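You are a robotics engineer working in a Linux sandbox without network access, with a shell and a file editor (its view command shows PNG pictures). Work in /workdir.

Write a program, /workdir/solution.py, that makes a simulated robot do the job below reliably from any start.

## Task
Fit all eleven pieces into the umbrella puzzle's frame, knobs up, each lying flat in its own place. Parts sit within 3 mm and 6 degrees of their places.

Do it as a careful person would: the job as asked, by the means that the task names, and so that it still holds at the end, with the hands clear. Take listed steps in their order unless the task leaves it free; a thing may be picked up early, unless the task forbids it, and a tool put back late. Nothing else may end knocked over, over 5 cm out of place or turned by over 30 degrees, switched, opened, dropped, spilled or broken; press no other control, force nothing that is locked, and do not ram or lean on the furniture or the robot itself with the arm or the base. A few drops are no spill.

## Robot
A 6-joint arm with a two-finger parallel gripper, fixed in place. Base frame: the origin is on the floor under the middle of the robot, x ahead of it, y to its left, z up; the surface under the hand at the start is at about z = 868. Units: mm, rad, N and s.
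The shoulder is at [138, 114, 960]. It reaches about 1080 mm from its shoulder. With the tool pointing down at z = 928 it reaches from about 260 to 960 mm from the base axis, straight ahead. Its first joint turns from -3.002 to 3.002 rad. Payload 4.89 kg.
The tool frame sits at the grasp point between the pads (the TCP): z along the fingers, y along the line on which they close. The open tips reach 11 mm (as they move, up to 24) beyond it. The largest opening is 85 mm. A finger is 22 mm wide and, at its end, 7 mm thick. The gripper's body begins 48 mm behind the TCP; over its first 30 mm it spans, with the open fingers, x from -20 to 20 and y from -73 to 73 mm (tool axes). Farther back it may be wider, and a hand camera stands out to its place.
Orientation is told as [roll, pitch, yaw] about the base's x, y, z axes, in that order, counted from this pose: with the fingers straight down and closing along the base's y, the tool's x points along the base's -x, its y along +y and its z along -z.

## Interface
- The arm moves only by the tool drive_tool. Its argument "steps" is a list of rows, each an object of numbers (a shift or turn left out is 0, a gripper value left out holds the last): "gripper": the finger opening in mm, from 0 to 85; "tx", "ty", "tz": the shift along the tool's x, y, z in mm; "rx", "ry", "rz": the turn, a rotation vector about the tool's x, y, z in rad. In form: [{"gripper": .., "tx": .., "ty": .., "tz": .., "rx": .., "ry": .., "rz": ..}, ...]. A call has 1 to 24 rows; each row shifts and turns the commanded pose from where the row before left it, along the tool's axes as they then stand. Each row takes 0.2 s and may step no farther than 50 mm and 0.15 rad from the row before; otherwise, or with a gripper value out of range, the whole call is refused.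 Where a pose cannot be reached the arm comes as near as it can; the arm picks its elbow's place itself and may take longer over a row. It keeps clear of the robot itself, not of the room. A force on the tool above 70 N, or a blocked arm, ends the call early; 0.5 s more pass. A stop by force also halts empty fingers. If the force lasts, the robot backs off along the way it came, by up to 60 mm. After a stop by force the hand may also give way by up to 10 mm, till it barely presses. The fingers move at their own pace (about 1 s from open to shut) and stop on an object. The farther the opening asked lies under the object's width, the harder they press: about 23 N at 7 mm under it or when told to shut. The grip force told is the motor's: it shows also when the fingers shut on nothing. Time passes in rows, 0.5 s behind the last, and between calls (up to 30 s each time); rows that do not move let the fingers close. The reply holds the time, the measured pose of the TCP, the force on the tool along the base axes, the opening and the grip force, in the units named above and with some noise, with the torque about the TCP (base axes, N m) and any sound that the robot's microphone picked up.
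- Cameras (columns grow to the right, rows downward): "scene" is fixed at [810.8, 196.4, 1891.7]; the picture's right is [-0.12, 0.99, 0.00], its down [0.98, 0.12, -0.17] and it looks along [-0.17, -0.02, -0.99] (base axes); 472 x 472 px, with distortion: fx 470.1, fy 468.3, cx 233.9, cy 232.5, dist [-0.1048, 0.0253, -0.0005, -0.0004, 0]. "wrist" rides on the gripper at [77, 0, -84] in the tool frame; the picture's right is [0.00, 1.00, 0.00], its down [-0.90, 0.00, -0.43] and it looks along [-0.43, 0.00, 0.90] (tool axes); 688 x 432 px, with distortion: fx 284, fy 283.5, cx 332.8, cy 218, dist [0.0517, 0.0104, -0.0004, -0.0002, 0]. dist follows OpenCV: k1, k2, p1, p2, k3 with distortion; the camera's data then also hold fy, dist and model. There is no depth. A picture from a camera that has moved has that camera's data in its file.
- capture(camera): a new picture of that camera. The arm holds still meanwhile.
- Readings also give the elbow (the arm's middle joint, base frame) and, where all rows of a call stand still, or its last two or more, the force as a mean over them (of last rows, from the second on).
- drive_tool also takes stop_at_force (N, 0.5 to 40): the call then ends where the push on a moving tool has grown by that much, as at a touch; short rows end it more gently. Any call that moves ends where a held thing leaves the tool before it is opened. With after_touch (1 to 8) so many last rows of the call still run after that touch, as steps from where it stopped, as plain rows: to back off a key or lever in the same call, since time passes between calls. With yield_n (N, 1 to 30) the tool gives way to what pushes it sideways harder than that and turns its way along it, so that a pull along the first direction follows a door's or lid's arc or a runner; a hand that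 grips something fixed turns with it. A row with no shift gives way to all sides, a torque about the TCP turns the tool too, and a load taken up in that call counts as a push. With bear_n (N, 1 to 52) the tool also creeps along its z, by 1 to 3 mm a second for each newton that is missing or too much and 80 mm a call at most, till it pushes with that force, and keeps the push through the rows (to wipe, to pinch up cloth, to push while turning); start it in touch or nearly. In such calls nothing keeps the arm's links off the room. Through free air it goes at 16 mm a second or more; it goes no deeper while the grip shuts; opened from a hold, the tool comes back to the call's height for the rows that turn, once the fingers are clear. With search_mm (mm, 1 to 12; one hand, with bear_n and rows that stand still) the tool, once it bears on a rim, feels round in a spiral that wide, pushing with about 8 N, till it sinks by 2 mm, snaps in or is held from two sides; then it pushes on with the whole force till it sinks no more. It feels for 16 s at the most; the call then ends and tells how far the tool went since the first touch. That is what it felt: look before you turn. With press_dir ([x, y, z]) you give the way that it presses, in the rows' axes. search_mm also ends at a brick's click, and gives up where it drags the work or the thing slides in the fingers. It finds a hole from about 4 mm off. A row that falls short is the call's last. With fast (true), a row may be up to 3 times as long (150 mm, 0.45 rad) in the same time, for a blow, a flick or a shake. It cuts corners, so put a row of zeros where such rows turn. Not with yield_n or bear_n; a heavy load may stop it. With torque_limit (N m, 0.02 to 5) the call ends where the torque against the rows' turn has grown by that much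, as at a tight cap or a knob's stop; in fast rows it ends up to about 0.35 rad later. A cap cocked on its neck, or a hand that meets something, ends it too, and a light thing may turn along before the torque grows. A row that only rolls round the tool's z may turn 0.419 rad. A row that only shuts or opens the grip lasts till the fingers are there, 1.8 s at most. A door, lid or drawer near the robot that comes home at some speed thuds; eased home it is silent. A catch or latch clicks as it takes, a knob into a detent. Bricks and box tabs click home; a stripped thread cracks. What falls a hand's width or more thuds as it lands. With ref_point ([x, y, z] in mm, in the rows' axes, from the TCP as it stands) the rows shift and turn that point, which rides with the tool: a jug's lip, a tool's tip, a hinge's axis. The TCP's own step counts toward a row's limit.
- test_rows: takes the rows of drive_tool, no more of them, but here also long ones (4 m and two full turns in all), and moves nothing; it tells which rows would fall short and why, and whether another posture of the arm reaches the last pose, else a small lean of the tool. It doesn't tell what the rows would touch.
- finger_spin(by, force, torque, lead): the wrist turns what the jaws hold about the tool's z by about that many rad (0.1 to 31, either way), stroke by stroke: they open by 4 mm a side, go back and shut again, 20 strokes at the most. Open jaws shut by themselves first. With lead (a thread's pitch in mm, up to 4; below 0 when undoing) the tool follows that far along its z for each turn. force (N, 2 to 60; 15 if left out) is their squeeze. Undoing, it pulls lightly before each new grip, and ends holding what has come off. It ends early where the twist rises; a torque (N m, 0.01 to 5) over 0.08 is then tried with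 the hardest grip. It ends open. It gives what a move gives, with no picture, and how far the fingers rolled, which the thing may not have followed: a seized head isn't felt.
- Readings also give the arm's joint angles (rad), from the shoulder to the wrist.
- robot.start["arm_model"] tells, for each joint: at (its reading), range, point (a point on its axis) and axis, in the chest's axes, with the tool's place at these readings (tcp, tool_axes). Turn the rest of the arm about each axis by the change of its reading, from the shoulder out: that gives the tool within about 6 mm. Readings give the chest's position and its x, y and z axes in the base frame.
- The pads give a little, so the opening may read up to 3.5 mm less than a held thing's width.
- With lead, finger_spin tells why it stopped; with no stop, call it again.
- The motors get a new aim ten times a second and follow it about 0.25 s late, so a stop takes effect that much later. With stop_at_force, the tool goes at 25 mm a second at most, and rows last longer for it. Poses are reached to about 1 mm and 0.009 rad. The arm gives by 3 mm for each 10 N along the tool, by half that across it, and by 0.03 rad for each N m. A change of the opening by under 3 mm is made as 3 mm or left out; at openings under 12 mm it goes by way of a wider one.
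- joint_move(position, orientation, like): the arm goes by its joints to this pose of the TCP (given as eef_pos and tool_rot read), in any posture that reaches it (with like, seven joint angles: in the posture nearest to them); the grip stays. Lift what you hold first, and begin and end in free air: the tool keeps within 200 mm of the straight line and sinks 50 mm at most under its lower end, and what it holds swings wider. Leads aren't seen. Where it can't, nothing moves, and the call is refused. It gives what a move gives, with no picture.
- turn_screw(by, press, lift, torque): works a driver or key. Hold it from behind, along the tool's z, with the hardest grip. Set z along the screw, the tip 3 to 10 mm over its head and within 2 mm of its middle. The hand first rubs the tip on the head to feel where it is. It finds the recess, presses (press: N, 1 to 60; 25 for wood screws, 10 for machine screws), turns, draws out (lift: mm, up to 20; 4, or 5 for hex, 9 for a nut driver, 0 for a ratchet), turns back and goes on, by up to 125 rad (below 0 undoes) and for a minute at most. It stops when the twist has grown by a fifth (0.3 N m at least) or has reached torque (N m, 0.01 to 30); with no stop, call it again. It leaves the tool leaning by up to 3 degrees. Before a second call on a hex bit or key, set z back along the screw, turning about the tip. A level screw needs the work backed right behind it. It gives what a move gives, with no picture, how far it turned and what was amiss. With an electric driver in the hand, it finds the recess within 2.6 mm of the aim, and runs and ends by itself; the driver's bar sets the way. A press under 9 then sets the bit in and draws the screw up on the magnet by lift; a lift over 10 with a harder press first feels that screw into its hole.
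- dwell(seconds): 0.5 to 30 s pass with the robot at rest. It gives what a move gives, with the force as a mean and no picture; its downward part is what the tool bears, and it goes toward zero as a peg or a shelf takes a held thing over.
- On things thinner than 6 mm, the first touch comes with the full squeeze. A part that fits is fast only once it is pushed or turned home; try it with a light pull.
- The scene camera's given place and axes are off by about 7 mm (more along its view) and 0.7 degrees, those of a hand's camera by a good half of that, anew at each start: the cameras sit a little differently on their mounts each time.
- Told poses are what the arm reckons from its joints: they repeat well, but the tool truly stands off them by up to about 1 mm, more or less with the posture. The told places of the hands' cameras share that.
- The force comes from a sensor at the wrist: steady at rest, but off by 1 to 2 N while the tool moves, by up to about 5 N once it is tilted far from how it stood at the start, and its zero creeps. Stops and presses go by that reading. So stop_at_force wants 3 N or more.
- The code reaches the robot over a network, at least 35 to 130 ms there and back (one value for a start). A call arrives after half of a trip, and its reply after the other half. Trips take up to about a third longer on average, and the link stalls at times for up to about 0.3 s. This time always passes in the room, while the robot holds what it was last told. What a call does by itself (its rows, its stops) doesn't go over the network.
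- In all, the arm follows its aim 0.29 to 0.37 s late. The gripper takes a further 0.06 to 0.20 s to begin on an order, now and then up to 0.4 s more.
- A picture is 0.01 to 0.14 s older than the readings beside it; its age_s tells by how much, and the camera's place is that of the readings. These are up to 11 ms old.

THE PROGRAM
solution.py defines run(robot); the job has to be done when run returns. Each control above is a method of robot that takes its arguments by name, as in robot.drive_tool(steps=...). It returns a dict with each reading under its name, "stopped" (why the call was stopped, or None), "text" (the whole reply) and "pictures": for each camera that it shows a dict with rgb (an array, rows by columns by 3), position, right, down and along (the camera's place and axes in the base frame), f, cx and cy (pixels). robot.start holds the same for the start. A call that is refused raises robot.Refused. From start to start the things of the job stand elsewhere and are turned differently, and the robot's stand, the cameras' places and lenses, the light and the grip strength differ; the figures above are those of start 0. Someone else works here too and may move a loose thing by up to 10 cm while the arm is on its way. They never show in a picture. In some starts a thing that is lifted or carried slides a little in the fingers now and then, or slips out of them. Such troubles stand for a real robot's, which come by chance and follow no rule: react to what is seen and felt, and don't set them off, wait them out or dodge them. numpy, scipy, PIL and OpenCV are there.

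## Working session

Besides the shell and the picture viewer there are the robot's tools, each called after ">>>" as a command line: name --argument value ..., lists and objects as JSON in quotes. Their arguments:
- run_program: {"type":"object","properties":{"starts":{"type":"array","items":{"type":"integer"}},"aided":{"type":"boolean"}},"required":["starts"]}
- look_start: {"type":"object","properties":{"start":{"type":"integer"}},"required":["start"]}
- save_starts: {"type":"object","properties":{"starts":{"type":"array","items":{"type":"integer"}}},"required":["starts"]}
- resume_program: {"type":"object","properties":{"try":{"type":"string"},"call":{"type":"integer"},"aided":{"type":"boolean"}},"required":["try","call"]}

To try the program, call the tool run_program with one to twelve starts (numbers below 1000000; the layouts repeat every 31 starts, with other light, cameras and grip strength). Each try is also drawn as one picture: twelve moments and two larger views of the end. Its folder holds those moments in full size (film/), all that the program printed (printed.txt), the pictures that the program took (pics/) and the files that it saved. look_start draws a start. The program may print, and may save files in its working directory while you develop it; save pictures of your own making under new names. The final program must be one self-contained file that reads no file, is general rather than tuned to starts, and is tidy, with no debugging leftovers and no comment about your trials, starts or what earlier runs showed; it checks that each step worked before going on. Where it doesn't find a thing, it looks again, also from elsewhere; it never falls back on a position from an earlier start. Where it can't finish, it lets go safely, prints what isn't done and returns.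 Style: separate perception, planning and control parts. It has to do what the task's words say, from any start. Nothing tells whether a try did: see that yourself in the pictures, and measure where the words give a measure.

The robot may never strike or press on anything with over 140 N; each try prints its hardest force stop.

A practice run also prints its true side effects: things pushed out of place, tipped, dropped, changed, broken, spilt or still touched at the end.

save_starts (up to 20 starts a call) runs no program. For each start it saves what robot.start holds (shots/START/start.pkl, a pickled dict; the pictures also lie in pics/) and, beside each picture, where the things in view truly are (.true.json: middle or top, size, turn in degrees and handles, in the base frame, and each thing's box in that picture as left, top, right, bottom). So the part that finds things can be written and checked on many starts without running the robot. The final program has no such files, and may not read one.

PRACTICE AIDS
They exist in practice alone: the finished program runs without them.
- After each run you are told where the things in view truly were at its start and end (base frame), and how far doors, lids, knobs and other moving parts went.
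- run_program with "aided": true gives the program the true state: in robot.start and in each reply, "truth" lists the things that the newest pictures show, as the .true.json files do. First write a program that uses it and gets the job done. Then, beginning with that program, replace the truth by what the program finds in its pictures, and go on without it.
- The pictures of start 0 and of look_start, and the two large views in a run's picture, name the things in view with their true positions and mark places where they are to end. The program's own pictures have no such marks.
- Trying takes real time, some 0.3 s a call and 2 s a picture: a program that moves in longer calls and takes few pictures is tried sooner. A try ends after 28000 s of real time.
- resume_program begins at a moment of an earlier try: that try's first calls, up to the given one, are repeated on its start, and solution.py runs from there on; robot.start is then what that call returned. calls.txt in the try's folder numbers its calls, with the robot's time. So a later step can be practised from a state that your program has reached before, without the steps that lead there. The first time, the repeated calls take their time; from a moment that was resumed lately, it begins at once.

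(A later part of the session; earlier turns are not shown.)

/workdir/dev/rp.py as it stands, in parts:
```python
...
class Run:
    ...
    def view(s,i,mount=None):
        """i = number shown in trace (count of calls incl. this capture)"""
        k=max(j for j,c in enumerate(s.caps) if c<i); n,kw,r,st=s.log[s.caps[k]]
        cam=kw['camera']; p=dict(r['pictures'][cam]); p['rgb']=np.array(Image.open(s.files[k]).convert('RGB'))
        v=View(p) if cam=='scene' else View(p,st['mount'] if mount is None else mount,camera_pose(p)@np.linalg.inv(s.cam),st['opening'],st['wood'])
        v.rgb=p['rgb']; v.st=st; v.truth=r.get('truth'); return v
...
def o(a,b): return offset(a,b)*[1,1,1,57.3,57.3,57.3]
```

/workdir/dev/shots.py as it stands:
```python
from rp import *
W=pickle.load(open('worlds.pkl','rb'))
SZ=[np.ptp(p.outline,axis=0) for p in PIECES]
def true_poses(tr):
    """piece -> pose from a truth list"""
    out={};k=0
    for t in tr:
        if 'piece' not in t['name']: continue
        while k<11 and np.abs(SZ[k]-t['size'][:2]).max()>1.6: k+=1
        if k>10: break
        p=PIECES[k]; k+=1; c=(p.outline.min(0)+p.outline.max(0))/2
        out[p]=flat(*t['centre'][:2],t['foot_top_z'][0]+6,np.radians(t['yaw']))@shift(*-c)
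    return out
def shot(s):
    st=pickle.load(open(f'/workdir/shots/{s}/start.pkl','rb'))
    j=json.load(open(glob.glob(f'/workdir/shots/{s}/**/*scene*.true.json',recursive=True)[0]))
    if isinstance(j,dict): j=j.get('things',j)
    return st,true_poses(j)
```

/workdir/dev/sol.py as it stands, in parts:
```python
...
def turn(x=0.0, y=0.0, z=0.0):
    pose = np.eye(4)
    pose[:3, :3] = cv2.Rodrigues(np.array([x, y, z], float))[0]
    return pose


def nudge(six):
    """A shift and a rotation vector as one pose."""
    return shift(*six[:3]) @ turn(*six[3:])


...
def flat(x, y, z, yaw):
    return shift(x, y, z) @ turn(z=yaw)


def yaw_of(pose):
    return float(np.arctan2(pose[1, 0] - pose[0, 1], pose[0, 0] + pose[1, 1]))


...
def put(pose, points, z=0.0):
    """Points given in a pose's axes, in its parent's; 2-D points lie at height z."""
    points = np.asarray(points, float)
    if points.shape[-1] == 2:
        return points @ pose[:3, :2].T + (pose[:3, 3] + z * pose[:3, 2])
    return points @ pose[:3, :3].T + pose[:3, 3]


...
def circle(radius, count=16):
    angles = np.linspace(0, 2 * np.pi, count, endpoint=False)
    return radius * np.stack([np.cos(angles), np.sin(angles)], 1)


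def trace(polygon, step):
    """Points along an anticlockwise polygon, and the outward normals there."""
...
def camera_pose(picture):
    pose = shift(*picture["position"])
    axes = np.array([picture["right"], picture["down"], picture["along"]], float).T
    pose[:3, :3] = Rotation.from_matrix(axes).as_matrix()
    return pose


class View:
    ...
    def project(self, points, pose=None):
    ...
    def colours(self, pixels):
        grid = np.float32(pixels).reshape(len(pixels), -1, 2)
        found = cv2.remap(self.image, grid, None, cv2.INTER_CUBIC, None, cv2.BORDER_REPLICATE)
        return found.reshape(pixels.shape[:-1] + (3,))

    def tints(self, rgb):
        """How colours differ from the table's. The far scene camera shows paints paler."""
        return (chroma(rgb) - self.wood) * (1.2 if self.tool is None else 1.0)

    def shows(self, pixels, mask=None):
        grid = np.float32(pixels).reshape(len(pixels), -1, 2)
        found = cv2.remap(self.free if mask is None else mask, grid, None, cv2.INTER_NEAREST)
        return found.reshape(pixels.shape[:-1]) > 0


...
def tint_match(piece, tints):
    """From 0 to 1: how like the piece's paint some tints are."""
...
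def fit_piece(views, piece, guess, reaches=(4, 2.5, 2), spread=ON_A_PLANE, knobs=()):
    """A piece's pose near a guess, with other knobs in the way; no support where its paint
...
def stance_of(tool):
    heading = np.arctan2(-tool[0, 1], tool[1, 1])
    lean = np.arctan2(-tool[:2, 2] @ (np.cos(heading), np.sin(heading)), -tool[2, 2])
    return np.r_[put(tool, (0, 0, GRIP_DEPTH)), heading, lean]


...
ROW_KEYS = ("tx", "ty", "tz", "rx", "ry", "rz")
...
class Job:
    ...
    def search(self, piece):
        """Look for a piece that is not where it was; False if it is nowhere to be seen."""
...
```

View /workdir/runs/013_start16/film.png

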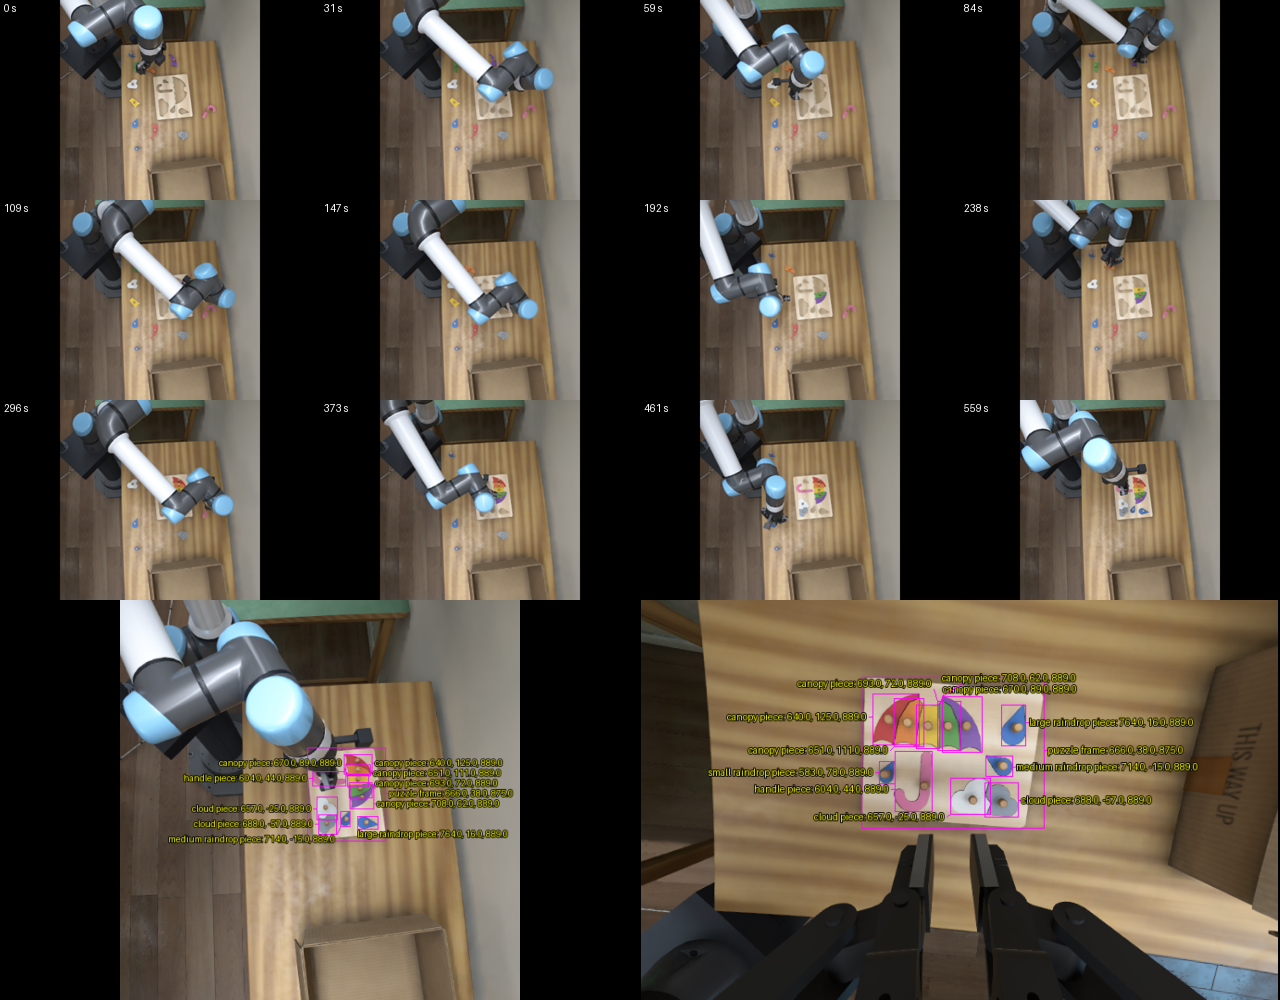

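```bash
cd /workdir/runs && for s in 7 4; do echo == $s; grep -E " find " 013_start$s/trace.txt | cut -c1-150; done; grep -A32 "335 PICK small" 013_start7/trace.txt | cut -c1-130
```

```text
== 7
 21   find purple panel 0.96 0.94 (743.9 398.3 873.7 y91.2 t0.0)
 21   find white cloud 1.00 0.99 (714.9 264.9 873.6 y8.1 t0.0)
 23   find yellow panel 0.97 1.00 (725.4 171.5 873.9 y-121.8 t0.0)
 23   find green panel 0.99 1.00 (673.6 78.5 873.8 y163.4 t0.0)
 23   find handle 0.99 0.84 (919.4 -61.4 873.7 y-40.9 t0.0)
 23   find large raindrop 1.00 0.94 (631.7 165.2 873.6 y-48.6 t0.0)
 23   find medium raindrop 0.60 1.00 (638.9 168.9 873.7 y-124.9 t0.0)
 23   find small raindrop 0.82 0.75 (643.4 171.1 873.7 y-37.1 t0.0)
 25   find red panel 0.97 1.00 (696.0 -74.4 873.8 y-52.4 t0.0)
 25   find grey cloud 0.99 0.97 (802.6 -83.1 873.7 y94.5 t0.0)
 25   find medium raindrop 0.70 0.69 (631.0 160.0 873.7 y-126.5 t0.0)
 27   find orange panel 0.55 0.83 (925.3 -198.5 873.7 y83.1 t0.0)
 29   find orange panel 0.60 0.50 (927.0 -200.6 873.7 y19.3 t0.0)
 31   find orange panel 0.97 0.87 (1081.3 197.0 873.8 y-32.1 t0.0)
 31   find medium raindrop 0.97 0.86 (1040.1 298.7 873.7 y-49.7 t0.0)
== 4
 21   find green panel 0.98 1.00 (735.2 -421.8 874.2 y-154.4 t0.0)
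 21   find purple panel 0.97 0.93 (649.3 -473.5 873.9 y-12.8 t0.0)
 21   find medium raindrop 1.00 0.82 (598.6 -348.4 874.1 y17.6 t0.0)
 23   find orange panel 0.97 0.83 (647.5 -577.2 874.1 y179.3 t0.0)
 23   find white cloud 1.00 1.00 (383.8 -434.3 874.0 y167.6 t0.0)
 23   find grey cloud 0.98 0.89 (248.0 -491.4 874.0 y152.5 t0.1)
 23   find large raindrop 0.99 0.94 (287.7 -416.7 874.0 y-108.6 t0.0)
 23   find small raindrop 0.82 0.75 (298.7 -423.5 874.1 y-98.6 t0.0)
 25   find red panel 0.98 0.94 (115.2 -384.6 874.0 y-16.9 t0.0)
 25   find yellow panel 0.97 0.89 (266.8 -654.3 874.1 y-125.8 t0.0)
 29   find handle 1.00 0.91 (225.8 -801.0 873.9 y13.1 t0.0)
335 PICK small raindrop [2.18 0.49] t 583.7
337   fit small raindrop 0.90 0.73 [-0.23 -0.52 0.00 0.00 0.00 -0.09]
340   fit small raindrop 0.53 0.22 [-3.05 1.18 0.03 0.00 -0.00 1.63]
340   fit small raindrop 0.78 0.13 [0.13 -0.18 0.00 -0.00 0.00 -0.16]
340 SETDOWN
344   FEEL True [123.88 -110.66 -9.13 -0.07 -0.32 107.11] [0.8, -0.2, 1.2]
346 PICK small raindrop [-2.79 0.35] t 610.3
350   fit small raindrop 0.98 0.82 [0.27 0.15 0.00 -0.00 0.00 -1.56]
353   fit small raindrop 1.00 0.33 [-0.31 -0.07 0.01 0.00 0.00 0.02]
353   fit small raindrop 1.00 0.33 [-0.31 -0.07 0.00 0.00 -0.00 0.01]
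353   hold [-4.79 -0.04 29.93] w 11.7
353   seat [-0.00 -0.00 0.00 0.00 0.00 -0.00] play 0.63
357   fit small raindrop 1.00 0.33 [-0.32 0.11 -0.00 -0.00 0.00 -0.55]
357   fit small raindrop 1.00 0.33 [-0.31 0.08 0.00 0.00 0.00 0.04]
357   fitframe 0.95 0.60 [0.15 0.70 -0.08 0.01 0.06 -0.01]
357   track [0.19 -0.63 37.97 0.16 -0.02 -0.37]
359   fit small raindrop 0.91 0.33 [0.18 0.01 0.01 0.00 0.00 0.43]
359   fit small raindrop 0.91 0.33 [0.16 -0.02 -0.00 -0.00 -0.00 0.05]
359   fitframe 0.96 0.51 [-0.10 -0.35 -0.34 -0.01 0.04 -0.00]
359   track [-0.40 0.33 8.89 -0.03 0.46 0.08]
360   trim True [-0.40 0.33 -0.11 -0.03 0.46 0.09] 0.05
361   fit small raindrop 0.95 0.33 [0.03 0.22 -0.00 0.00 0.00 -0.74]
361   fit small raindrop 0.95 0.33 [0.04 0.22 -0.00 0.00 0.00 -0.01]
361   fitframe 0.97 0.51 [-0.11 0.13 -0.16 -0.02 0.07 -0.00]
361   track [-0.11 0.37 8.81 -0.29 -0.23 -0.66]
362   trim True [-0.11 0.37 -0.19 -0.29 -0.23 -0.66] 0.24
363   fit small raindrop 1.00 0.33 [0.10 -0.16 0.04 0.00 0.00 0.93]
363   fit small raindrop 1.00 0.33 [0.09 -0.10 0.00 0.00 0.00 -0.02]
363   fitframe 0.96 0.51 [-0.09 -0.22 -0.22 -0.02 0.06 0.00]
363   track [0.65 -0.02 8.92 0.65 0.16 0.25]
364   trim True [0.65 -0.02 -0.08 0.65 0.16 0.25] -0.07
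365   fit small raindrop 0.91 0.34 [-0.01 0.07 0.02 0.00 0.00 -0.48]
365   fit small raindrop 1.00 0.33 [-0.10 0.13 0.00 0.00 0.00 -0.43]
```

```bash
cd /workdir/dev && cat > st.py <<'E'
import sys,glob,re,collections
import numpy as np
for n in sys.argv[1:]:
  for d in sorted(glob.glob('/workdir/runs/%03d_*'%int(n)),key=lambda d:int(d.split('start')[-1])):
    try: T=open(d+'/trace.txt').read().split('\n')
    except Exception: print(d,'no trace'); continue
    out=[];cur='';mode=None
    for l in T:
        w=l.split()
        if len(w)<2: continue
        if w[1]=='PICK': out.append(cur); cur=w[2][:3]+':'; mode='i';k=0
        if w[1]=='SETDOWN': mode='d'; cur+='D'
        if w[1]=='trim' and w[2]=='True': k+=1
        if w[1]=='FEEL' and mode=='i':
            z=float(re.search(r'\[(.*?)\]',l).group(1).split()[2]); cur+='%d%s'%(k,'' if z<3 else 'R'); k=0
        if w[1]=='SETBACK': cur+='!'+w[4][:4]
        if w[1]=='SEARCH': cur+='S'
        if w[1]=='SOUND': cur+='<snd>'
    out.append(cur)
    box=[l.split()[-2] for l in T if ' BOX ' in l]
    print(d.split('/')[-1],'box',*box,'|',*out,'|',T[-2].split()[0])
E
python3 st.py 13
cat > w1.py <<'E'
from shots import *
import sys
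for s in (6,7,16,4):
    R=Run(13,s); res={}
    for i in R.wrist:
        v=R.view(i)
        if v.wood is None or v.st['held'] or not v.truth: continue
        for p,P in true_poses(v.truth).items():
            if len(true_poses(v.truth))==0: continue
            f=fit_piece([v],p,P)
            if f.support<.9 or f.seen<.6: continue
            px=v.project(put(f.pose,circle(2.5),2))
            if v.shows(px).all(): res.setdefault(p.name,[]).append((tint_match(p,v.tints(v.colours(px))).mean(),*np.median(v.tints(v.colours(px)),0)))
    for n,r in res.items(): r=np.array(r); print(s,n,len(r),r[:,0].max().round(2),r[:,1:].min(0),r[:,1:].max(0))
E
python3 w1.py
```

```text
013_start4 box 0.72 0.86 |  red:0 ora:0 yel:D yel:!shifD yel:1 gre:10 pur:5 han:D han:0 whi:2 gre:3 lar:1 med:0 sma:!notS sma:5 | 341
013_start6 box 0.63 0.63 |  red:2 ora:2 yel:2 gre:1 pur:0 han:1 whi:0 gre:0 lar:2 med:1 sma:8 | 276
013_start7 box 0.65 0.71 |  red:1 ora:D ora:2 yel:0 gre:!shifD gre:7 pur:3 han:5 whi:1 gre:1 lar:D lar:1 med:D med:2 sma:!notS sma:D sma:3 | 379
013_start16 box 0.68 0.79 |  pur:!slipS pur:D pur:4 gre:1 yel:1 ora:1 red:4 han:!slipS han:!shifD han:3 gre:2 whi:0 lar:1 med:1 sma:0 | 338
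6 white cloud 16 0.0 [-0. -0.] [0.08 0.12]
6 medium raindrop 12 0.0 [-0.03 -0.01] [0.09 0.17]
6 red panel 16 0.0 [ 0.   -0.16] [0.32 0.08]
6 yellow panel 17 0.0 [-0.01 -0.37] [0.16 0.09]
6 green panel 16 0.0 [-0.05 -0.32] [0.1  0.12]
6 purple panel 16 0.0 [ 0.01 -0.05] [0.16 0.14]
6 grey cloud 12 0.0 [-0.   -0.04] [0.13 0.13]
6 large raindrop 11 0.0 [-0.02  0.01] [0.1  0.15]
6 small raindrop 8 0.0 [ 0.   -0.08] [0.17 0.11]
6 handle 18 0.0 [ 0.02 -0.06] [0.26 0.11]
6 orange panel 18 0.72 [-0.01 -0.2 ] [0.22 0.07]
7 yellow panel 22 0.0 [-0.01 -0.64] [0.2  0.12]
7 purple panel 12 0.0 [-0.01  0.01] [0.13 0.13]
7 white cloud 24 0.0 [-0.01 -0.02] [0.09 0.14]
7 red panel 16 0.0 [-0.02 -0.09] [0.28 0.14]
7 green panel 17 0.0 [-0.02 -0.17] [0.09 0.12]
7 handle 15 0.0 [-0.01 -0.04] [0.28 0.16]
7 grey cloud 15 0.0 [-0.01 -0.05] [0.13 0.15]
7 large raindrop 21 0.0 [-0.04  0.02] [0.07 0.16]
7 orange panel 19 1.0 [-0.03 -0.17] [0.25 0.11]
7 small raindrop 14 0.0 [-0.02 -0.03] [0.13 0.16]
7 medium raindrop 13 0.0 [-0.05  0.01] [0.06 0.16]
16 orange panel 20 0.92 [-0.04 -0.26] [0.3  0.14]
16 yellow panel 23 0.01 [-0.02 -0.73] [0.2  0.13]
16 green panel 22 0.0 [-0.04 -0.33] [0.11 0.14]
16 white cloud 19 0.0 [-0.02 -0.05] [0.11 0.15]
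16 medium raindrop 13 0.0 [-0.04  0.01] [0.07 0.15]
16 red panel 15 0.0 [-0.01 -0.16] [0.36 0.13]
16 large raindrop 16 0.0 [-0.02 -0.04] [0.08 0.19]
16 small raindrop 10 0.0 [-0.02 -0.06] [0.14 0.14]
16 grey cloud 15 0.0 [-0.   -0.06] [0.13 0.13]
16 handle 18 0.0 [ 0.02 -0.1 ] [0.22 0.13]
16 purple panel 21 0.0 [-0.01 -0.09] [0.17 0.13]
4 green panel 17 0.0 [-0.01 -0.28] [0.09 0.12]
4 purple panel 19 0.0 [ 0.   -0.04] [0.18 0.13]
4 medium raindrop 17 0.0 [-0.02 -0.06] [0.12 0.13]
4 orange panel 22 1.0 [-0.02 -0.23] [0.24 0.12]
4 white cloud 17 0.0 [ 0.01 -0.02] [0.09 0.1 ]
4 grey cloud 16 0.0 [-0.   -0.06] [0.13 0.15]
4 large raindrop 17 0.0 [-0.03  0.  ] [0.08 0.13]
4 red panel 20 0.0 [-0.01 -0.16] [0.27 0.12]
4 yellow panel 21 0.0 [-0.   -0.35] [0.16 0.12]
4 handle 16 0.0 [-0.   -0.05] [0.24 0.12]
4 small raindrop 10 0.0 [ 0.02 -0.09] [0.12 0.06]
```

```bash
cd /workdir/dev && cat > w2.py <<'E'
from shots import *
for s in (6,4):
    R=Run(13,s)
    for l in R.trace:
        if 'trim True' in l:
            i=int(l.split()[0]); n,kw,r,_=R.log[i-1]
            A=camera_pose(R.log[i-2][2]['pictures']['wrist'])@np.linalg.inv(R.cam); B=camera_pose(R.log[i][2]['pictures']['wrist'])@np.linalg.inv(R.cam)
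            row=np.array([kw['steps'][0][k] for k in ROW_KEYS])
            ax=flat(*A[:3,3],stance_of(A)[3]); c=lambda T:o(np.eye(4),np.linalg.inv(ax)@T@np.linalg.inv(A)@ax)
            print(s,i,'cmd',c(A@nudge(row)),'got',c(B),'base',(A@nudge(row))[:3,3]-A[:3,3],B[:3,3]-A[:3,3],l.split()[-1])
E
python3 w2.py
```

```text
6 42 cmd [-0.98  1.   -0.    0.   -0.5   0.5 ] got [-1.17  0.95 -0.19  0.1  -0.49  0.5 ] base [-1.4 -0.1 -0. ] [-1.49 -0.28 -0.19] -0.36
6 44 cmd [ 0.  -0.   0.  -0.5  0.  -0.5] got [ 0.18 -0.1   0.26 -0.52 -0.08 -0.5 ] base [0. 0. 0.] [0.19 0.07 0.26] 0.08
6 64 cmd [ 0.   1.  -0.  -0.5 -0.5  0.5] got [ 0.35  1.96  0.48 -0.73 -0.76  0.6 ] base [-0.94  0.34 -0.  ] [-1.73  1.    0.48] 0.15
6 66 cmd [ 0.03 -1.01 -1.03  0.5   1.   -0.5 ] got [-0.1  -1.13 -1.52  0.68  0.91 -0.5 ] base [ 0.96 -0.31 -1.03] [ 1.04 -0.47 -1.52] -0.23
6 86 cmd [-0.98 -0.    0.    0.   -0.5  -0.  ] got [-1.05  0.19  0.11  0.02 -0.01  0.02] base [0.25 0.95 0.  ] [0.45 0.97 0.11] 0.08
6 88 cmd [ 0.   0.   0.  -0.5 -0.5  0. ] got [ 0.2   0.29 -0.12 -0.31 -1.06 -0.02] base [0. 0. 0.] [ 0.22 -0.27 -0.12] 0.14
6 108 cmd [0.  0.  0.  0.5 0.5 0. ] got [ 0.31  0.25 -0.31  0.29  0.42  0.01] base [0. 0. 0.] [-0.28  0.28 -0.31] 0.17
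6 147 cmd [ 0.  -0.   0.   0.5  0.5 -0. ] got [0.08 0.02 0.09 0.53 0.51 0.03] base [0. 0. 0.] [-0.02 -0.08  0.09] 0.16
6 203 cmd [-0.03  1.   -0.95 -0.5  -0.5   0.5 ] got [ 0.44  1.2  -1.61 -0.67 -0.38  0.6 ] base [-0.99  0.16 -0.95] [-1.1   0.65 -1.61] -0.17
6 205 cmd [0.02 0.01 0.95 0.   0.5  0.  ] got [ 0.01 -0.01  1.3  -0.01 -0.01  0.01] base [-0.01  0.02  0.95] [0.01 0.01 1.3 ] 0.28
6 227 cmd [-0.   0.  -0.  -0.5 -0.  -0.5] got [ 0.09 -0.02 -0.06 -0.6  -0.45 -0.6 ] base [0. 0. 0.] [ 0.05  0.08 -0.06] 0.24
6 247 cmd [ 1.02  0.   -1.01  0.5   0.5  -0.5 ] got [ 0.24 -0.09 -0.93  0.39  0.31 -0.53] base [-0.36  0.95 -1.01] [ 0.    0.26 -0.93] 0.26
6 249 cmd [-0.   0.   0.   0.  -0.5 -0. ] got [ 0.02 -0.01  0.01 -0.   -0.01 -0.  ] base [0. 0. 0.] [0.   0.02 0.01] 0.12
6 251 cmd [-0.    1.    0.01 -1.   -1.    0.5 ] got [ 0.19  0.91  0.01 -0.86 -1.31  0.49] base [-0.94 -0.35  0.01] [-0.92 -0.13  0.01] 0.09
6 253 cmd [-0.   0.   0.   0.   1.5  0. ] got [ 0.43 -0.32 -0.14 -0.19  1.63  0.05] base [0. 0. 0.] [ 0.14  0.51 -0.14] -0.45
6 255 cmd [-1.01 -0.99  1.03  1.   -1.   -1.5 ] got [-0.89 -0.76  0.96  1.01 -1.28 -1.52] base [ 1.28 -0.59  1.03] [ 1.02 -0.57  0.96] 0.05
6 257 cmd [ 0.    1.    0.01 -1.   -0.    1.5 ] got [-0.83  0.9  -0.09 -0.71  0.11  1.6 ] base [-0.94 -0.33  0.01] [-0.57 -1.08 -0.09] 0.15
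6 259 cmd [ 0.95 -1.   -0.01  1.    0.5  -1.  ] got [ 1.65 -0.46  0.39  0.86  0.66 -1.1 ] base [ 0.6   1.24 -0.01] [-0.16  1.71  0.39] -0.20
6 261 cmd [-1.01  0.01 -1.02 -0.5  -0.5   1.  ] got [-0.94 -0.03 -1.58 -0.68 -0.56  0.95] base [ 0.33 -0.95 -1.02] [ 0.34 -0.87 -1.58] -0.28
4 104 cmd [-0.  -0.   0.   0.5 -0.5  0. ] got [ 0.03 -0.04  0.19  0.5  -0.5  -0.01] base [0. 0. 0.] [-0.02  0.04  0.19] 0.13
4 124 cmd [-0.  -1.  -0.   0.5 -0.5 -0. ] got [ 0.17 -1.43  0.05  0.84 -0.57  0.02] base [-0.35  0.94 -0.  ] [-0.65  1.28  0.05] -0.31
4 126 cmd [-0.    1.    0.02 -1.   -0.    0.  ] got [-0.04  1.64  0.04 -1.13  0.19 -0.02] base [ 0.35 -0.94  0.02] [ 0.61 -1.53  0.04] 0.09
4 128 cmd [ 0.  -1.   0.   0.5 -0.5 -0.5] got [ 0.08 -1.8  -0.17  0.41 -0.31 -0.5 ] base [-0.35  0.94  0.  ] [-0.7   1.66 -0.17] -0.20
4 130 cmd [ 0.   1.   0.  -0.5  0.5  0.5] got [-0.22  1.78  0.37 -0.39  0.3   0.5 ] base [ 0.34 -0.94  0.  ] [ 0.81 -1.6   0.37] -0.06
4 132 cmd [-0.  -1.   0.   0.5 -0.5 -0.5] got [ 0.04 -1.61 -0.47  0.39 -0.3  -0.49] base [-0.35  0.94  0.  ] [-0.6   1.49 -0.47] -0.19
4 134 cmd [ 0.   1.   0.  -0.5  0.5  0.5] got [ 0.06  1.34  0.37 -0.4   0.3   0.49] base [ 0.34 -0.94  0.  ] [ 0.4  -1.28  0.37] -0.10
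4 136 cmd [-0.  -1.   0.   0.5 -0.5 -0.5] got [ 0.02 -1.44 -0.16  0.41 -0.32 -0.48] base [-0.35  0.94  0.  ] [-0.51  1.35 -0.16] -0.19
4 138 cmd [ 0.    1.    0.01 -0.5   0.5   0.  ] got [-0.07  1.53 -0.04 -0.4   0.31 -0.  ] base [ 0.34 -0.94  0.01] [ 0.58 -1.42 -0.04] -0.14
4 140 cmd [ 0.  -1.   0.   0.5 -0.5 -0. ] got [-0.05 -1.52  0.03  0.4  -0.3  -0.01] base [-0.34  0.94  0.  ] [-0.47  1.44  0.03] -0.03Traceback (most recent call last):
  File "/workdir/dev/w2.py", line 7, in <module>
    A=camera_pose(R.log[i-2][2]['pictures']['wrist'])@np.linalg.inv(R.cam); B=camera_pose(R.log[i][2]['pictures']['wrist'])@np.linalg.inv(R.cam)
                                                                                          ~~~~~~~~~~~~~~~~~~~~~~~^^^^^^^^^
KeyError: 'wrist'
```

```bash
cd /workdir/dev && cat x1.py x2.py | cut -c1-220; ls ../runs; for d in ../runs/00[2-9]*; do echo $d; head -c 600 $d/printed.txt; done
```

```text
def _run(robot):
    j=Job(robot); j.survey(); h=j.hand
    out=open('out.txt','w')
    j.travel(np.r_[j.frame[0,3]+20,j.frame[1,3]-30,j.planner.carry_z,1.0,0.45])
    def pos():
        v=h.look(); f=fit_frame(v,j.frame,(4,1.5,1.5),spread=(20,20,20,.1,.1,.1))
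        return j.frame@np.linalg.inv(f.pose)@v.told@Ci
    v=h.look(); Ci=np.linalg.inv(v.told)@v.tool
    L=np.linalg.inv(tool_at([0,0,0,0,.45])); L[:3,3]=0   # level axes in tool axes
    P=[pos()@L]
    def row(d): 
        d=np.r_[d,np.zeros(6-len(d))]*[1,1,1,1/57.296,1/57.296,1/57.296]
        return dict(zip(('tx','ty','tz','rx','ry','rz'),offset(np.eye(4),L@nudge(d)@np.linalg.inv(L)).tolist()))
    def show(name,E):
        print(name,file=out); E=np.array(E)*[1,1,1,57.3,57.3,57.3]
        for k in range(6): print('  ','fsuRPY'[k],' '.join('%5d'%round(100*e) for e in E[:,k]),file=out)
    def meas():
        p=pos()@L; e=offset(P[0],p); P[0]=p; return e
    def test(name,groups):
        E=[]
        for g in groups:
            for rows in g: h.send([row(d) for d in rows])
            E.append(meas())
        show(name,E)
    test('T1 vertical bounce',[[[(0,0,2),(0,0,-2)]]]*6)
    test('T1b int bounce',[[[(2,2,2),(-2,-2,-2)]]]*6)
    test('T2 dogleg one call side .35',[[[(0,0,0,0,0,2),(10,0,0,0,0,-2),(-10,0,0)]]]*6)
    test('T3 dogleg three calls side -.35',[[[(0,0,0,0,0,-2)],[(10,0,0,0,0,2)],[(-10,0,0)]]]*6)
    test('T4 bounce side .3',[[[(0,.3,2),(0,0,-2)]]]*8)
    test('T4 bounce fwd .3',[[[(.3,0,2),(0,0,-2)]]]*8)
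    test('T4 bounce3 side -.3',[[[(0,0,2),(0,-.3,0),(0,0,-2)]]]*6)
    test('T5 roll .2',[[[(0,0,0,.2,0,0)]]]*6)
    test('T5 pitch .2',[[[(0,0,0,0,.2,0)]]]*6)
    test('T5 yaw .2',[[[(0,0,0,0,0,.2)]]]*6)
    test('T7 side 5.3',[[[(0,5.3,0)]],[[(0,-5,0)]]]*4)
    E=[];p=np.array(h.reading['eef_pos']);r=np.array(h.reading['tool_rot'])
    for d in [(0,0,0,0)]*2+[(.2,0,0,0)]*7+[(0,.2,0,0)]*7+[(0,0,0,.002)]*7:
        p=p+d[:3]; r=r+(0,0,d[3])
        try: h.reading=robot.joint_move(position=p.tolist(),orientation=r.tolist())
        except robot.Refused as e: print(e,file=out); break
        E.append(meas())
    if E: show('T6 joint',E)
    print(h.reading['text'],file=out)
    out.close()
def _run(robot):
    self=Job(robot)
    self.hand.rise(TABLE_Z + BOX_HEIGHT + 70)
    self.hand.grip(WIDE)
    scene = View(self.robot.start["pictures"]["scene"])
    top = TABLE_Z + FRAME_HEIGHT
    middle = scene.pose[:2, 3] + scene.pose[:2, 2] * (top - scene.pose[2, 3]) / scene.pose[2, 2]
    fit = find_frame(scene, middle, 700, top)
    self.frame = levelled(fit.pose, top)
    self.pin(scene, fit.pose)
    wood = table_chroma([scene], self.frame)
    bearing = np.arctan2(self.frame[1, 3], self.frame[0, 3])
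    yaws = bearing + np.radians(np.arange(-70, 71))
    back, _ = find_table_edge(scene, self.frame, wood, TABLE_Z, yaws)
    self.planner = Planner(Arm(self.robot.start), back)
    for side,sw in ((-1,0),(-1,1),(1,0),(1,1)):
        try: v=self.look_at(put(back,(-300,side*480,220)),480,yaw_of(back)-side*2.0,lean=.9,firmness=.5,unlike=v.pose if sw else None)
        except Setback as e: print(side,sw,e)
003_start5
004_start12
004_start27
004_start5
005_start5
006_start5
007_start5
008_start6
009_start6
010_start6
011_start16
011_start6
011_start7
012_start0
013_start16
013_start4
013_start6
013_start7
../runs/003_start5
[{'name': 'puzzle frame', 'centre': [748.0, 30.0, 875.0], 'size': [240.0, 190.0, 15.0], 'yaw': -2.0, 'tilt': 0, 'foot_top_z': [868.0, 883.0]}, {'name': 'canopy piece', 'centre': [660.0, -186.0, 880.0], 'size': [60.0, 69.0, 25.0], 'yaw': 161.0, 'tilt': 0, 'foot_top_z': [868.0, 893.0]}, {'name': 'canopy piece', 'centre': [539.0, 79.0, 880.0], 'size': [37.0, 63.0, 25.0], 'yaw': 152.0, 'tilt': 0, 'foot_top_z': [868.0, 893.0]}, {'name': 'canopy piece', 'centre': [640.0, 196.0, 880.0], 'size': [31.0, 57.0, 25.0], 'yaw': -176.0, 'tilt': 0, 'foot_top_z': [868.0, 893.0]}, {'name': 'canopy piece', 'cent../runs/004_start12
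../runs/004_start27
../runs/004_start5
../runs/005_start5
c [0.4 0.1 0.7] [ 0  2 -1] | c [ 0.6  0.  -0.4] [ 0  0 -1] | c [-0.5 -0.4  0.5] [ 0  0 -1] | c [ 0.5  0.2 -0.5] [ 0  0 -1] | c [-1.1  0.4  0.3] [ 0  0 -1] | 
z [-1.   0.4  0.3] [ 0  0 -1] | z [-1.   0.4  0.3] [ 0  0 -1] | z [-1.   0.4  0.3] [ 0  0 -1] | 
 [-0.9  0.3  0.5] [ 0  0 -1] |  [-0.7  0.   0.5] [ 0  0 -1] |  [-0.6 -0.2  0.3] [ 0  0 -1] |  [-0.6 -0.3  0.3] [ 0  0 -1] |  [-0.5  0.   0.5] [ 0  0 -1] | [0, 0, -2]
 [-0.7  0.   0.5] [ 0  0 -1] |  [-0.2  0.4  0.5] [ 0  0 -1] |  [-0.4  0.4  0.5] [ 0  0 -1] |  [-0.6  0.4  0.5] [ 0  0 -1] |  [-0.8  0.4  0.5] [ 0  0 -1] | [0.2, 0, 0]
 [-0.6  0.4 ../runs/006_start5
12.0 33.1 [-0.4, 0.1, -0.2]
18.4
11.6 32.6 [-0.4, 0.0, 0.4]
18.4
12.0 32.7 [0.3, 1.5, 0.1]
17.6
12.0 33.1 [-0.1, -0.2, 0.5]
18.4
../runs/007_start5
../runs/008_start6
red panel: it has shifted in the fingers
medium raindrop: it has shifted in the fingers
../runs/009_start6
```

```bash
cd /workdir/dev && cat ../runs/007_start5/out.txt 2>/dev/null | grep -v "^   [RPY]" | head -70; cat > w3.py <<'E'
from shots import *
R=Run(13,4)
for i in list(range(123,132)):
    n,kw,r,_=R.log[i]
    print(i,n,kw if n=='drive_tool' else '')
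    if n=='drive_tool': print(r['eef_pos'],r['tool_rot'],r['joint angles'],r['time_s'])
    else:
        T=camera_pose(r['pictures']['wrist'])@np.linalg.inv(R.cam); print('   ',T[:3,3],Rotation.from_matrix((T@turn(y=np.pi))[:3,:3]).as_euler('xyz').round(4)*1000, r['pictures']['wrist']['position'], r['pictures']['wrist']['right'])
print(R.log[123][2]['text'])
E
python3 w3.py
```

```text
x
   -3 2 8 8 9 8 10 13 12 20 21 18 19 22 20 19 18 20 19 21 19 21 9 11 10 10 10 5 5 5
   0 2 6 4 5 5 -6 -3 -3 0 2 1 1 1 1 2 1 4 3 1 1 1 -4 -5 -4 -4 -4 6 4 5
   21 -2 19 0 22 0 21 0 23 0 24 2 25 2 24 4 24 0 24 2 23 2 24 4 27 4 25 -5 25 -7
y
   5 5 5 5 4 6 5 4 3 0 0 0 -2 0 -1 1 -2 -1 -2 -2 -1 1 3 3 5 6 4 3 3 5
   6 7 8 5 8 6 8 7 7 17 14 15 18 18 17 15 18 15 14 15 18 16 7 7 7 6 5 7 7 7
   26 -3 27 -3 26 -3 21 -1 20 0 22 0 21 2 21 0 23 2 22 0 21 1 21 -2 22 1 21 1 21 2
x from side
   2 5 9 8 10 9 15 15 14 18 18 18 25 21 22 27 28 26 25 21 18 18 18 18 17 16 20 18 14 13
   5 -2 1 0 0 0 2 1 0 0 -2 -1 4 4 2 6 5 3 4 11 9 9 9 6 6 6 9 8 16 12
   2 -1 1 1 -7 -5 -6 -5 -5 -3 -3 -4 -5 -8 -6 -9 -6 -7 -8 -6 -9 -8 -5 -7 -7 -7 -7 -6 -2 -4
y from side
   12 12 6 10 10 10 10 9 8 7 10 8 8 13 11 4 7 7 8 8 7 15 15 14 16 15 15 21 18 18
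   11 11 17 19 20 17 17 18 19 20 21 31 27 30 29 36 38 37 35 34 33 25 24 24 25 24 23 26 24 22
   -3 -11 -9 -11 -8 -8 -10 -9 -9 -11 -13 -7 -8 -9 -10 -10 -9 -6 -13 -12 -10 -19 -16 -14 -10 -10 -10 -12 -14 -12
down 1
   18 20 18 16 18 19 19 19 19 17 16 19 18 19 18 19 17 18 18 19
   22 23 22 22 20 23 21 23 23 22 22 21 23 22 22 24 22 22 21 21
   -13 -23 -34 -45 -55 -65 -74 -82 -96 -105 -115 -126 -136 -146 -145 -165 -174 -185 -195 -195
up 2.4
   18 18 18 19 17 15 17 17 15 16 17 16 19 17 18 18 17 17 21 22
   23 22 24 21 21 23 21 22 22 23 21 23 22 21 20 23 21 23 22 23
   -214 -184 -160 -140 -111 -92 -69 -40 -19 4 33 57 76 106 126 148 178 198 221 250
123 drive_tool {'steps': [{'tx': 0.0, 'ty': -1.0, 'tz': -0.0, 'rx': -0.008182895683046521, 'ry': -0.008726630892676248, 'rz': -0.003032299687814595}, {'tx': 0.0}]}
[466.8, -635.2, 921.8] [0.017, 0.342, -2.782] [-1.29, 0.661, 0.0, 1.288, 1.939, 1.229, 1.492] 230.1
124 capture 
    [ 466.46 -635.59  921.88] [   18.5   343.  -2781. ] [ 507.  -618.6 1026.8] [ 0.35 -0.94  0.02]
125 drive_tool {'steps': [{'tx': -0.0, 'ty': 1.0, 'tz': 0.0, 'rx': 0.016442231878518575, 'ry': 4.679247560400882e-18, 'rz': 0.0058540952024831285}, {'tx': 0.0}]}
[467.6, -636.7, 921.9] [-0.002, 0.346, -2.789] [-1.29, 0.674, 0.0, 1.262, 1.906, 1.227, 1.492] 231.4
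126 capture 
    [ 467.07 -637.12  921.92] [   -2.4   346.4 -2788.4] [ 508.  -622.2 1027. ] [ 0.35 -0.94 -0.  ]
127 drive_tool {'steps': [{'tx': -0.0, 'ty': -1.0, 'tz': 0.0, 'rx': -0.011174577276744004, 'ry': -0.008710211870709486, 'rz': 0.005265367669352083}, {'tx': 0.0}]}
[466.9, -635.4, 921.8] [0.005, 0.34, -2.794] [-1.29, 0.665, 0.0, 1.278, 1.925, 1.23, 1.503] 232.8
128 capture 
    [ 466.37 -635.46  921.75] [    5.3   341.1 -2794.6] [ 507.7 -620.  1026.6] [ 0.34 -0.94  0.01]
129 drive_tool {'steps': [{'tx': -0.0, 'ty': 1.0, 'tz': 0.0, 'rx': 0.011123580693187127, 'ry': 0.008767684569671565, 'rz': -0.005277947014600188}, {'tx': 0.0}]}
[467.6, -636.7, 922.1] [-0.002, 0.345, -2.789] [-1.29, 0.674, 0.0, 1.262, 1.906, 1.227, 1.492] 234.1
130 capture 
    [ 467.18 -637.06  922.12] [   -2.    346.4 -2788.3] [ 508.1 -622.1 1027.2] [ 0.35 -0.94 -0.  ]
131 drive_tool {'steps': [{'tx': -0.0, 'ty': -1.0, 'tz': 0.0, 'rx': -0.011169308309804296, 'ry': -0.008710205948733308, 'rz': 0.005276545181386848}, {'tx': 0.0}]}
[467.0, -635.2, 922.0] [0.005, 0.34, -2.794] [-1.29, 0.665, 0.0, 1.278, 1.925, 1.23, 1.503] 235.5
time_s: 230.1
eef_pos: [466.8, -635.2, 921.8]
tool_rot: [0.017, 0.342, -2.782]
ft_force: [0.6, -1.5, -0.8]
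moment: [0.23, 0.08, 0.05]
grip_width: 11.5
finger_force: 35.0
joint angles: [-1.29, 0.661, 0.0, 1.288, 1.939, 1.229, 1.492]
elbow: [139.0, -249.0, 1296.0]
joints allow a turn about the tool's z of: [1.571, -4.538]
chest position: [0.0, 0.0, 960.0]
chest axes: [[1.0, 0.0, 0.0], [0.0, 1.0, 0.0], [0.0, 0.0, 1.0]]
```

```bash
cd /workdir/dev && cat > w4.py <<'E'
from shots import *
for s in (4,6,7,16):
    R=Run(13,s)
    T=np.array([camera_pose(R.log[i-1][2]['pictures']['wrist'])@np.linalg.inv(R.cam) for i in R.wrist])
    print(s,len(T),'wall yaw',np.degrees(yaw_of(W[s][2])))
    ds=np.arange(-250,50,.25)
    c=[abs(np.exp(2j*np.pi*(T[:,2,3]+d*T[:,2,2])).mean()) for d in ds]; print(' z',ds[np.argmax(c)],max(c))
    # small steps: direction of lattice
    rows=[]
    for a,b,A,B in zip(R.wrist,R.wrist[1:],T,T[1:]):
        if b-a==2 and np.linalg.norm(A[:3,3]-B[:3,3])<4:
            r=Rotation.from_matrix(B[:3,:3]@A[:3,:3].T).as_rotvec()*57.3; t=B[:3,3]-A[:3,3]
            z=(B[:3,2]-A[:3,2])*57.3
            st=stance_of(A)
            print('  %3d h%5.0f l%3.0f'%(a,np.degrees(st[3]),np.degrees(st[4])),'t',t,'%.2f @%3.0f'%(np.hypot(*t[:2]),np.degrees(np.arctan2(t[1],t[0]))%90),'| r',r,'%.2f @%3.0f'%(np.hypot(*r[:2]),np.degrees(np.arctan2(r[1],r[0]))%90),'tool',o(A,B)[3:])
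    if s==6: break
E
python3 w4.py
```

```text
4 120 wall yaw -90.76617482255305
 z 8.0 0.24972691171677133
  103 h  166 l 20 t [-0.02  0.04  0.19] 0.05 @ 26 | r [-0.36  0.61 -0.01] 0.71 @ 31 tool [-0.47 -0.5  -0.16]
  123 h -160 l 20 t [-0.65  1.28  0.05] 1.44 @ 27 | r [-0.98  0.25  0.02] 1.01 @ 76 tool [-0.78 -0.57 -0.31]
  125 h -160 l 20 t [ 0.61 -1.53  0.04] 1.64 @ 22 | r [ 1.12  0.21 -0.02] 1.14 @ 11 tool [1.05 0.19 0.4 ]
  127 h -160 l 20 t [-0.7   1.66 -0.17] 1.80 @ 23 | r [-0.49  0.15 -0.5 ] 0.51 @ 74 tool [-0.56 -0.31  0.34]
  129 h -160 l 20 t [ 0.81 -1.6   0.37] 1.79 @ 27 | r [ 0.47 -0.15  0.5 ] 0.49 @ 72 tool [ 0.54  0.3  -0.34]
  131 h -160 l 20 t [-0.6   1.49 -0.47] 1.61 @ 22 | r [-0.47  0.15 -0.49] 0.49 @ 73 tool [-0.53 -0.3   0.33]
  133 h -160 l 20 t [ 0.4  -1.28  0.37] 1.34 @ 17 | r [ 0.48 -0.14  0.49] 0.50 @ 73 tool [ 0.54  0.3  -0.33]
  135 h -160 l 20 t [-0.51  1.35 -0.16] 1.44 @ 21 | r [-0.49  0.16 -0.48] 0.51 @ 72 tool [-0.55 -0.32  0.32]
  137 h -160 l 20 t [ 0.58 -1.42 -0.04] 1.53 @ 22 | r [ 0.48 -0.15 -0.  ] 0.50 @ 72 tool [0.38 0.31 0.14]
  139 h -160 l 20 t [-0.47  1.44  0.03] 1.52 @ 18 | r [-0.47  0.15 -0.01] 0.50 @ 73 tool [-0.38 -0.3  -0.12]
  161 h -165 l 16 t [-0.16  0.01  1.04] 0.16 @ 86 | r [-0.5   0.15  0.01] 0.52 @ 74 tool [-0.42 -0.27 -0.13]
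  163 h -165 l 16 t [-0.77  0.27 -0.02] 0.82 @ 71 | r [ 0.36 -0.64 -0.02] 0.73 @ 30 tool [0.17 0.71 0.08]
  165 h -165 l 17 t [ 1.03 -0.33 -0.02] 1.08 @ 72 | r [0.27 0.99 0.  ] 1.03 @ 75 tool [ 0.5  -0.89  0.14]
  167 h -165 l 16 t [-0.26 -0.47  0.05] 0.54 @ 61 | r [-1.11 -0.25  0.  ] 1.13 @ 13 tool [-1.09 -0.05 -0.31]
  169 h -165 l 16 t [ 0.05  0.9  -0.08] 0.90 @ 87 | r [-0.11 -0.48  0.  ] 0.49 @ 77 tool [-0.23  0.43 -0.06]
  222 h  -20 l 24 t [ 0.02  0.81 -1.02] 0.81 @ 88 | r [ 0.49 -0.12 -0.01] 0.50 @ 76 tool [-0.46  0.05 -0.19]
  224 h  -20 l 24 t [-0.28 -1.11 -0.09] 1.15 @ 76 | r [-0.01 -0.01  0.  ] 0.01 @ 55 tool [ 0.   -0.01 -0.  ]
  244 h   55 l 28 t [-1.03  1.38  1.71] 1.73 @ 37 | r [-0.16 -0.6   0.68] 0.62 @ 75 tool [ 0.83 -0.21 -0.33]
  246 h   55 l 28 t [ 0.77 -1.35 -1.58] 1.56 @ 29 | r [ 0.15  0.49 -0.5 ] 0.51 @ 73 tool [-0.66  0.16  0.21]
  248 h   55 l 28 t [ 0.05 -0.13  1.13] 0.14 @ 20 | r [ 0.46 -0.13 -0.01] 0.47 @ 74 tool [-0.15 -0.45 -0.06]
  268 h -104 l 24 t [-0.06  0.13 -1.63] 0.14 @ 25 | r [0.65 0.35 0.01] 0.74 @ 28 tool [0.46 0.54 0.2 ]
  317 h   21 l 16 t [-0.24  0.1   0.16] 0.26 @ 67 | r [-0.16 -0.37 -0.99] 0.40 @ 67 tool [-0.01 -0.29  1.03]
  319 h   20 l 16 t [1.48 0.71 0.05] 1.65 @ 26 | r [-0.41  0.77  1.16] 0.87 @ 28 tool [ 0.43  0.86 -1.09]
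  321 h   21 l 17 t [-0.17 -1.26  0.22] 1.27 @ 82 | r [ 0.99 -0.26 -1.51] 1.02 @ 75 tool [-1.23 -0.59  1.21]
  323 h   20 l 16 t [-1.07  0.73 -0.21] 1.29 @ 56 | r [-1.    0.26  0.99] 1.03 @ 75 tool [ 1.09  0.59 -0.72]
  325 h   21 l 17 t [ 1.03 -0.54 -0.2 ] 1.16 @ 63 | r [ 0.99 -0.24 -0.99] 1.02 @ 76 tool [-1.09 -0.57  0.71]
6 102 wall yaw 0.27021220267608426
 z -224.0 0.18680415398279332
   41 h   50 l 24 t [-1.49 -0.28 -0.19] 1.51 @ 11 | r [ 0.43 -0.24  0.5 ] 0.50 @ 61 tool [ 0.12 -0.49 -0.5 ]
   43 h   50 l 24 t [0.19 0.07 0.26] 0.21 @ 20 | r [-0.28 -0.45 -0.5 ] 0.53 @ 59 tool [ 0.28 -0.08  0.67]
   63 h   70 l 16 t [-1.73  1.    0.48] 2.00 @ 60 | r [ 0.46 -0.95  0.6 ] 1.05 @ 26 tool [ 0.87 -0.76 -0.37]
   65 h   70 l 15 t [ 1.04 -0.47 -1.52] 1.14 @ 65 | r [-0.63  0.95 -0.5 ] 1.14 @ 34 tool [-0.79  0.92  0.29]
   85 h -105 l 24 t [0.45 0.97 0.11] 1.07 @ 65 | r [-0.01 -0.02  0.02] 0.03 @ 56 tool [-0.01 -0.01 -0.03]
   87 h -105 l 24 t [ 0.22 -0.27 -0.12] 0.35 @ 40 | r [-0.94  0.57 -0.02] 1.10 @ 59 tool [ 0.27 -1.06  0.14]
  107 h   95 l 20 t [-0.28  0.28 -0.31] 0.40 @ 44 | r [-0.44  0.26  0.01] 0.51 @ 60 tool [-0.27  0.42 -0.11]
  146 h -120 l 24 t [-0.02 -0.08  0.09] 0.08 @ 75 | r [ 0.17 -0.72  0.03] 0.74 @ 14 tool [-0.48  0.51 -0.25]
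  202 h   79 l 20 t [-1.1   0.65 -1.61] 1.28 @ 59 | r [ 0.25 -0.73  0.6 ] 0.77 @ 19 tool [ 0.84 -0.38 -0.33]
  204 h   80 l 20 t [0.01 0.01 1.3 ] 0.01 @ 48 | r [ 0.   -0.01  0.01] 0.01 @ 26 tool [ 0.01 -0.01 -0.01]
  226 h   65 l 20 t [ 0.05  0.08 -0.06] 0.09 @ 55 | r [ 0.15 -0.73 -0.6 ] 0.74 @ 12 tool [ 0.36 -0.45  0.77]
  246 h  111 l 20 t [ 0.    0.26 -0.93] 0.26 @ 90 | r [-0.42  0.25 -0.53] 0.50 @ 59 tool [-0.54  0.31  0.36]
  248 h  110 l 20 t [0.   0.02 0.01] 0.02 @ 80 | r [ 0.01 -0.   -0.  ] 0.01 @ 86 tool [ 0.   -0.01  0.01]
  250 h  110 l 20 t [-0.92 -0.13  0.01] 0.93 @  8 | r [ 1.53 -0.35  0.49] 1.57 @ 77 tool [ 0.98 -1.31 -0.18]
  252 h  111 l 19 t [ 0.14  0.51 -0.14] 0.53 @ 74 | r [-1.46 -0.75  0.05] 1.64 @ 27 tool [0.2  1.63 0.  ]
  254 h  111 l 21 t [ 1.02 -0.57  0.96] 1.17 @ 61 | r [ 0.84  1.4  -1.52] 1.63 @ 59 tool [-1.48 -1.27  1.09]
  256 h  109 l 19 t [-0.57 -1.08 -0.09] 1.23 @ 62 | r [ 0.13 -0.71  1.6 ] 0.72 @ 11 tool [ 1.2   0.12 -1.28]
  258 h  111 l 19 t [-0.16  1.71  0.39] 1.71 @  5 | r [-0.92  0.57 -1.1 ] 1.08 @ 58 tool [-1.17  0.66  0.74]
  260 h  110 l 20 t [ 0.34 -0.87 -1.58] 0.94 @ 21 | r [ 0.76 -0.45  0.95] 0.88 @ 59 tool [ 0.96 -0.55 -0.66]
```

```bash
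cd /workdir/dev && cat > w5.py <<'E'
from shots import *
for s in (4,6,7,16):
    R=Run(13,s); st=R.start
    T=np.array([camera_pose(R.log[i-1][2]['pictures']['wrist'])@np.linalg.inv(R.cam) for i in R.wrist])
    r=np.array([Rotation.from_matrix(B[:3,:3]@A[:3,:3].T).as_rotvec()*57.3 for a,b,A,B in zip(R.wrist,R.wrist[1:],T,T[1:]) if b-a==2 and np.linalg.norm(A[:3,3]-B[:3,3])<4])
    ang=np.arange(0,90,.5); c=[np.cos(4*np.pi*(r@turn(z=np.radians(a))[:3,:3])[:,:2]).mean() for a in ang]
    print(s,'lattice',ang[np.argmax(c)],max(c).round(2),'rot',np.degrees(st['tool_rot']),'pos',st['eef_pos'],'j',np.degrees(st['joint angles']),'wall',round(np.degrees(yaw_of(W[s][2]))))
print(st['arm_model']); print(st.keys())
E
python3 w5.py
```

```text
4 lattice 74.5 0.91 rot [0.   0.   0.11] pos [579.9, -238.8, 1128.5] j [-38.22   8.71   0.    82.68  91.5   90.01 -38.27] wall -91
6 lattice 58.5 0.79 rot [ 0.11 -0.11 -0.11] pos [551.7, 101.6, 1114.6] j [-3.78 -0.97  0.   95.23 94.31 89.9  -3.78] wall 0
7 lattice 22.5 0.73 rot [0. 0. 0.] pos [459.1, 76.0, 1164.0] j [ -8.48 -14.61   0.    99.52  85.03  90.01  -8.48] wall 0
16 lattice 41.0 0.89 rot [ 0.   -0.11  0.11] pos [541.4, 26.3, 1150.9] j [-13.01  -3.9    0.    92.59  88.81  90.01 -13.12] wall 45
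{'at': [-0.22759, -0.06842, 0.0, 1.61617, 1.54915, 1.57062, -0.22881], 'range': [[-2.96706, 2.96706], [-1.65806, 1.95477], [0.0, 0.0], [0.03491, 2.86234], [-1.15192, 4.76475], [-2.96706, 2.96706], [-3.05433, 3.05433]], 'point': [[60.0, 0.0, 0.0], [91.1, 134.4, 0.0], [91.1, 134.4, 0.0], [33.2, 13.4, 424.0], [415.0, -75.1, 433.0], [443.7, 48.7, 433.0], [541.3, 26.1, 333.2]], 'axis': [[0.0, 0.0, 1.0], [0.2257, 0.9742, 0.0], [0.0, 0.0, 0.0], [0.2257, 0.9742, 0.0], [-0.2257, -0.9742, 0.0], [-0.9742, 0.2257, -0.0014], [0.0014, -0.0001, -1.0]], 'slides': [False, False, False, False, False, False, False], 'tcp': [541.4, 26.1, 191.1], 'tool_axes': [[-1.0, -0.0011, -0.0014], [-0.0011, 1.0, -0.0001], [0.0014, -0.0001, -1.0]]}
dict_keys(['stopped', 'text', 'time_s', 'eef_pos', 'tool_rot', 'ft_force', 'moment', 'grip_width', 'finger_force', 'joint angles', 'elbow', 'chest position', 'chest axes', 'truth', 'pictures', 'arm_model'])
```

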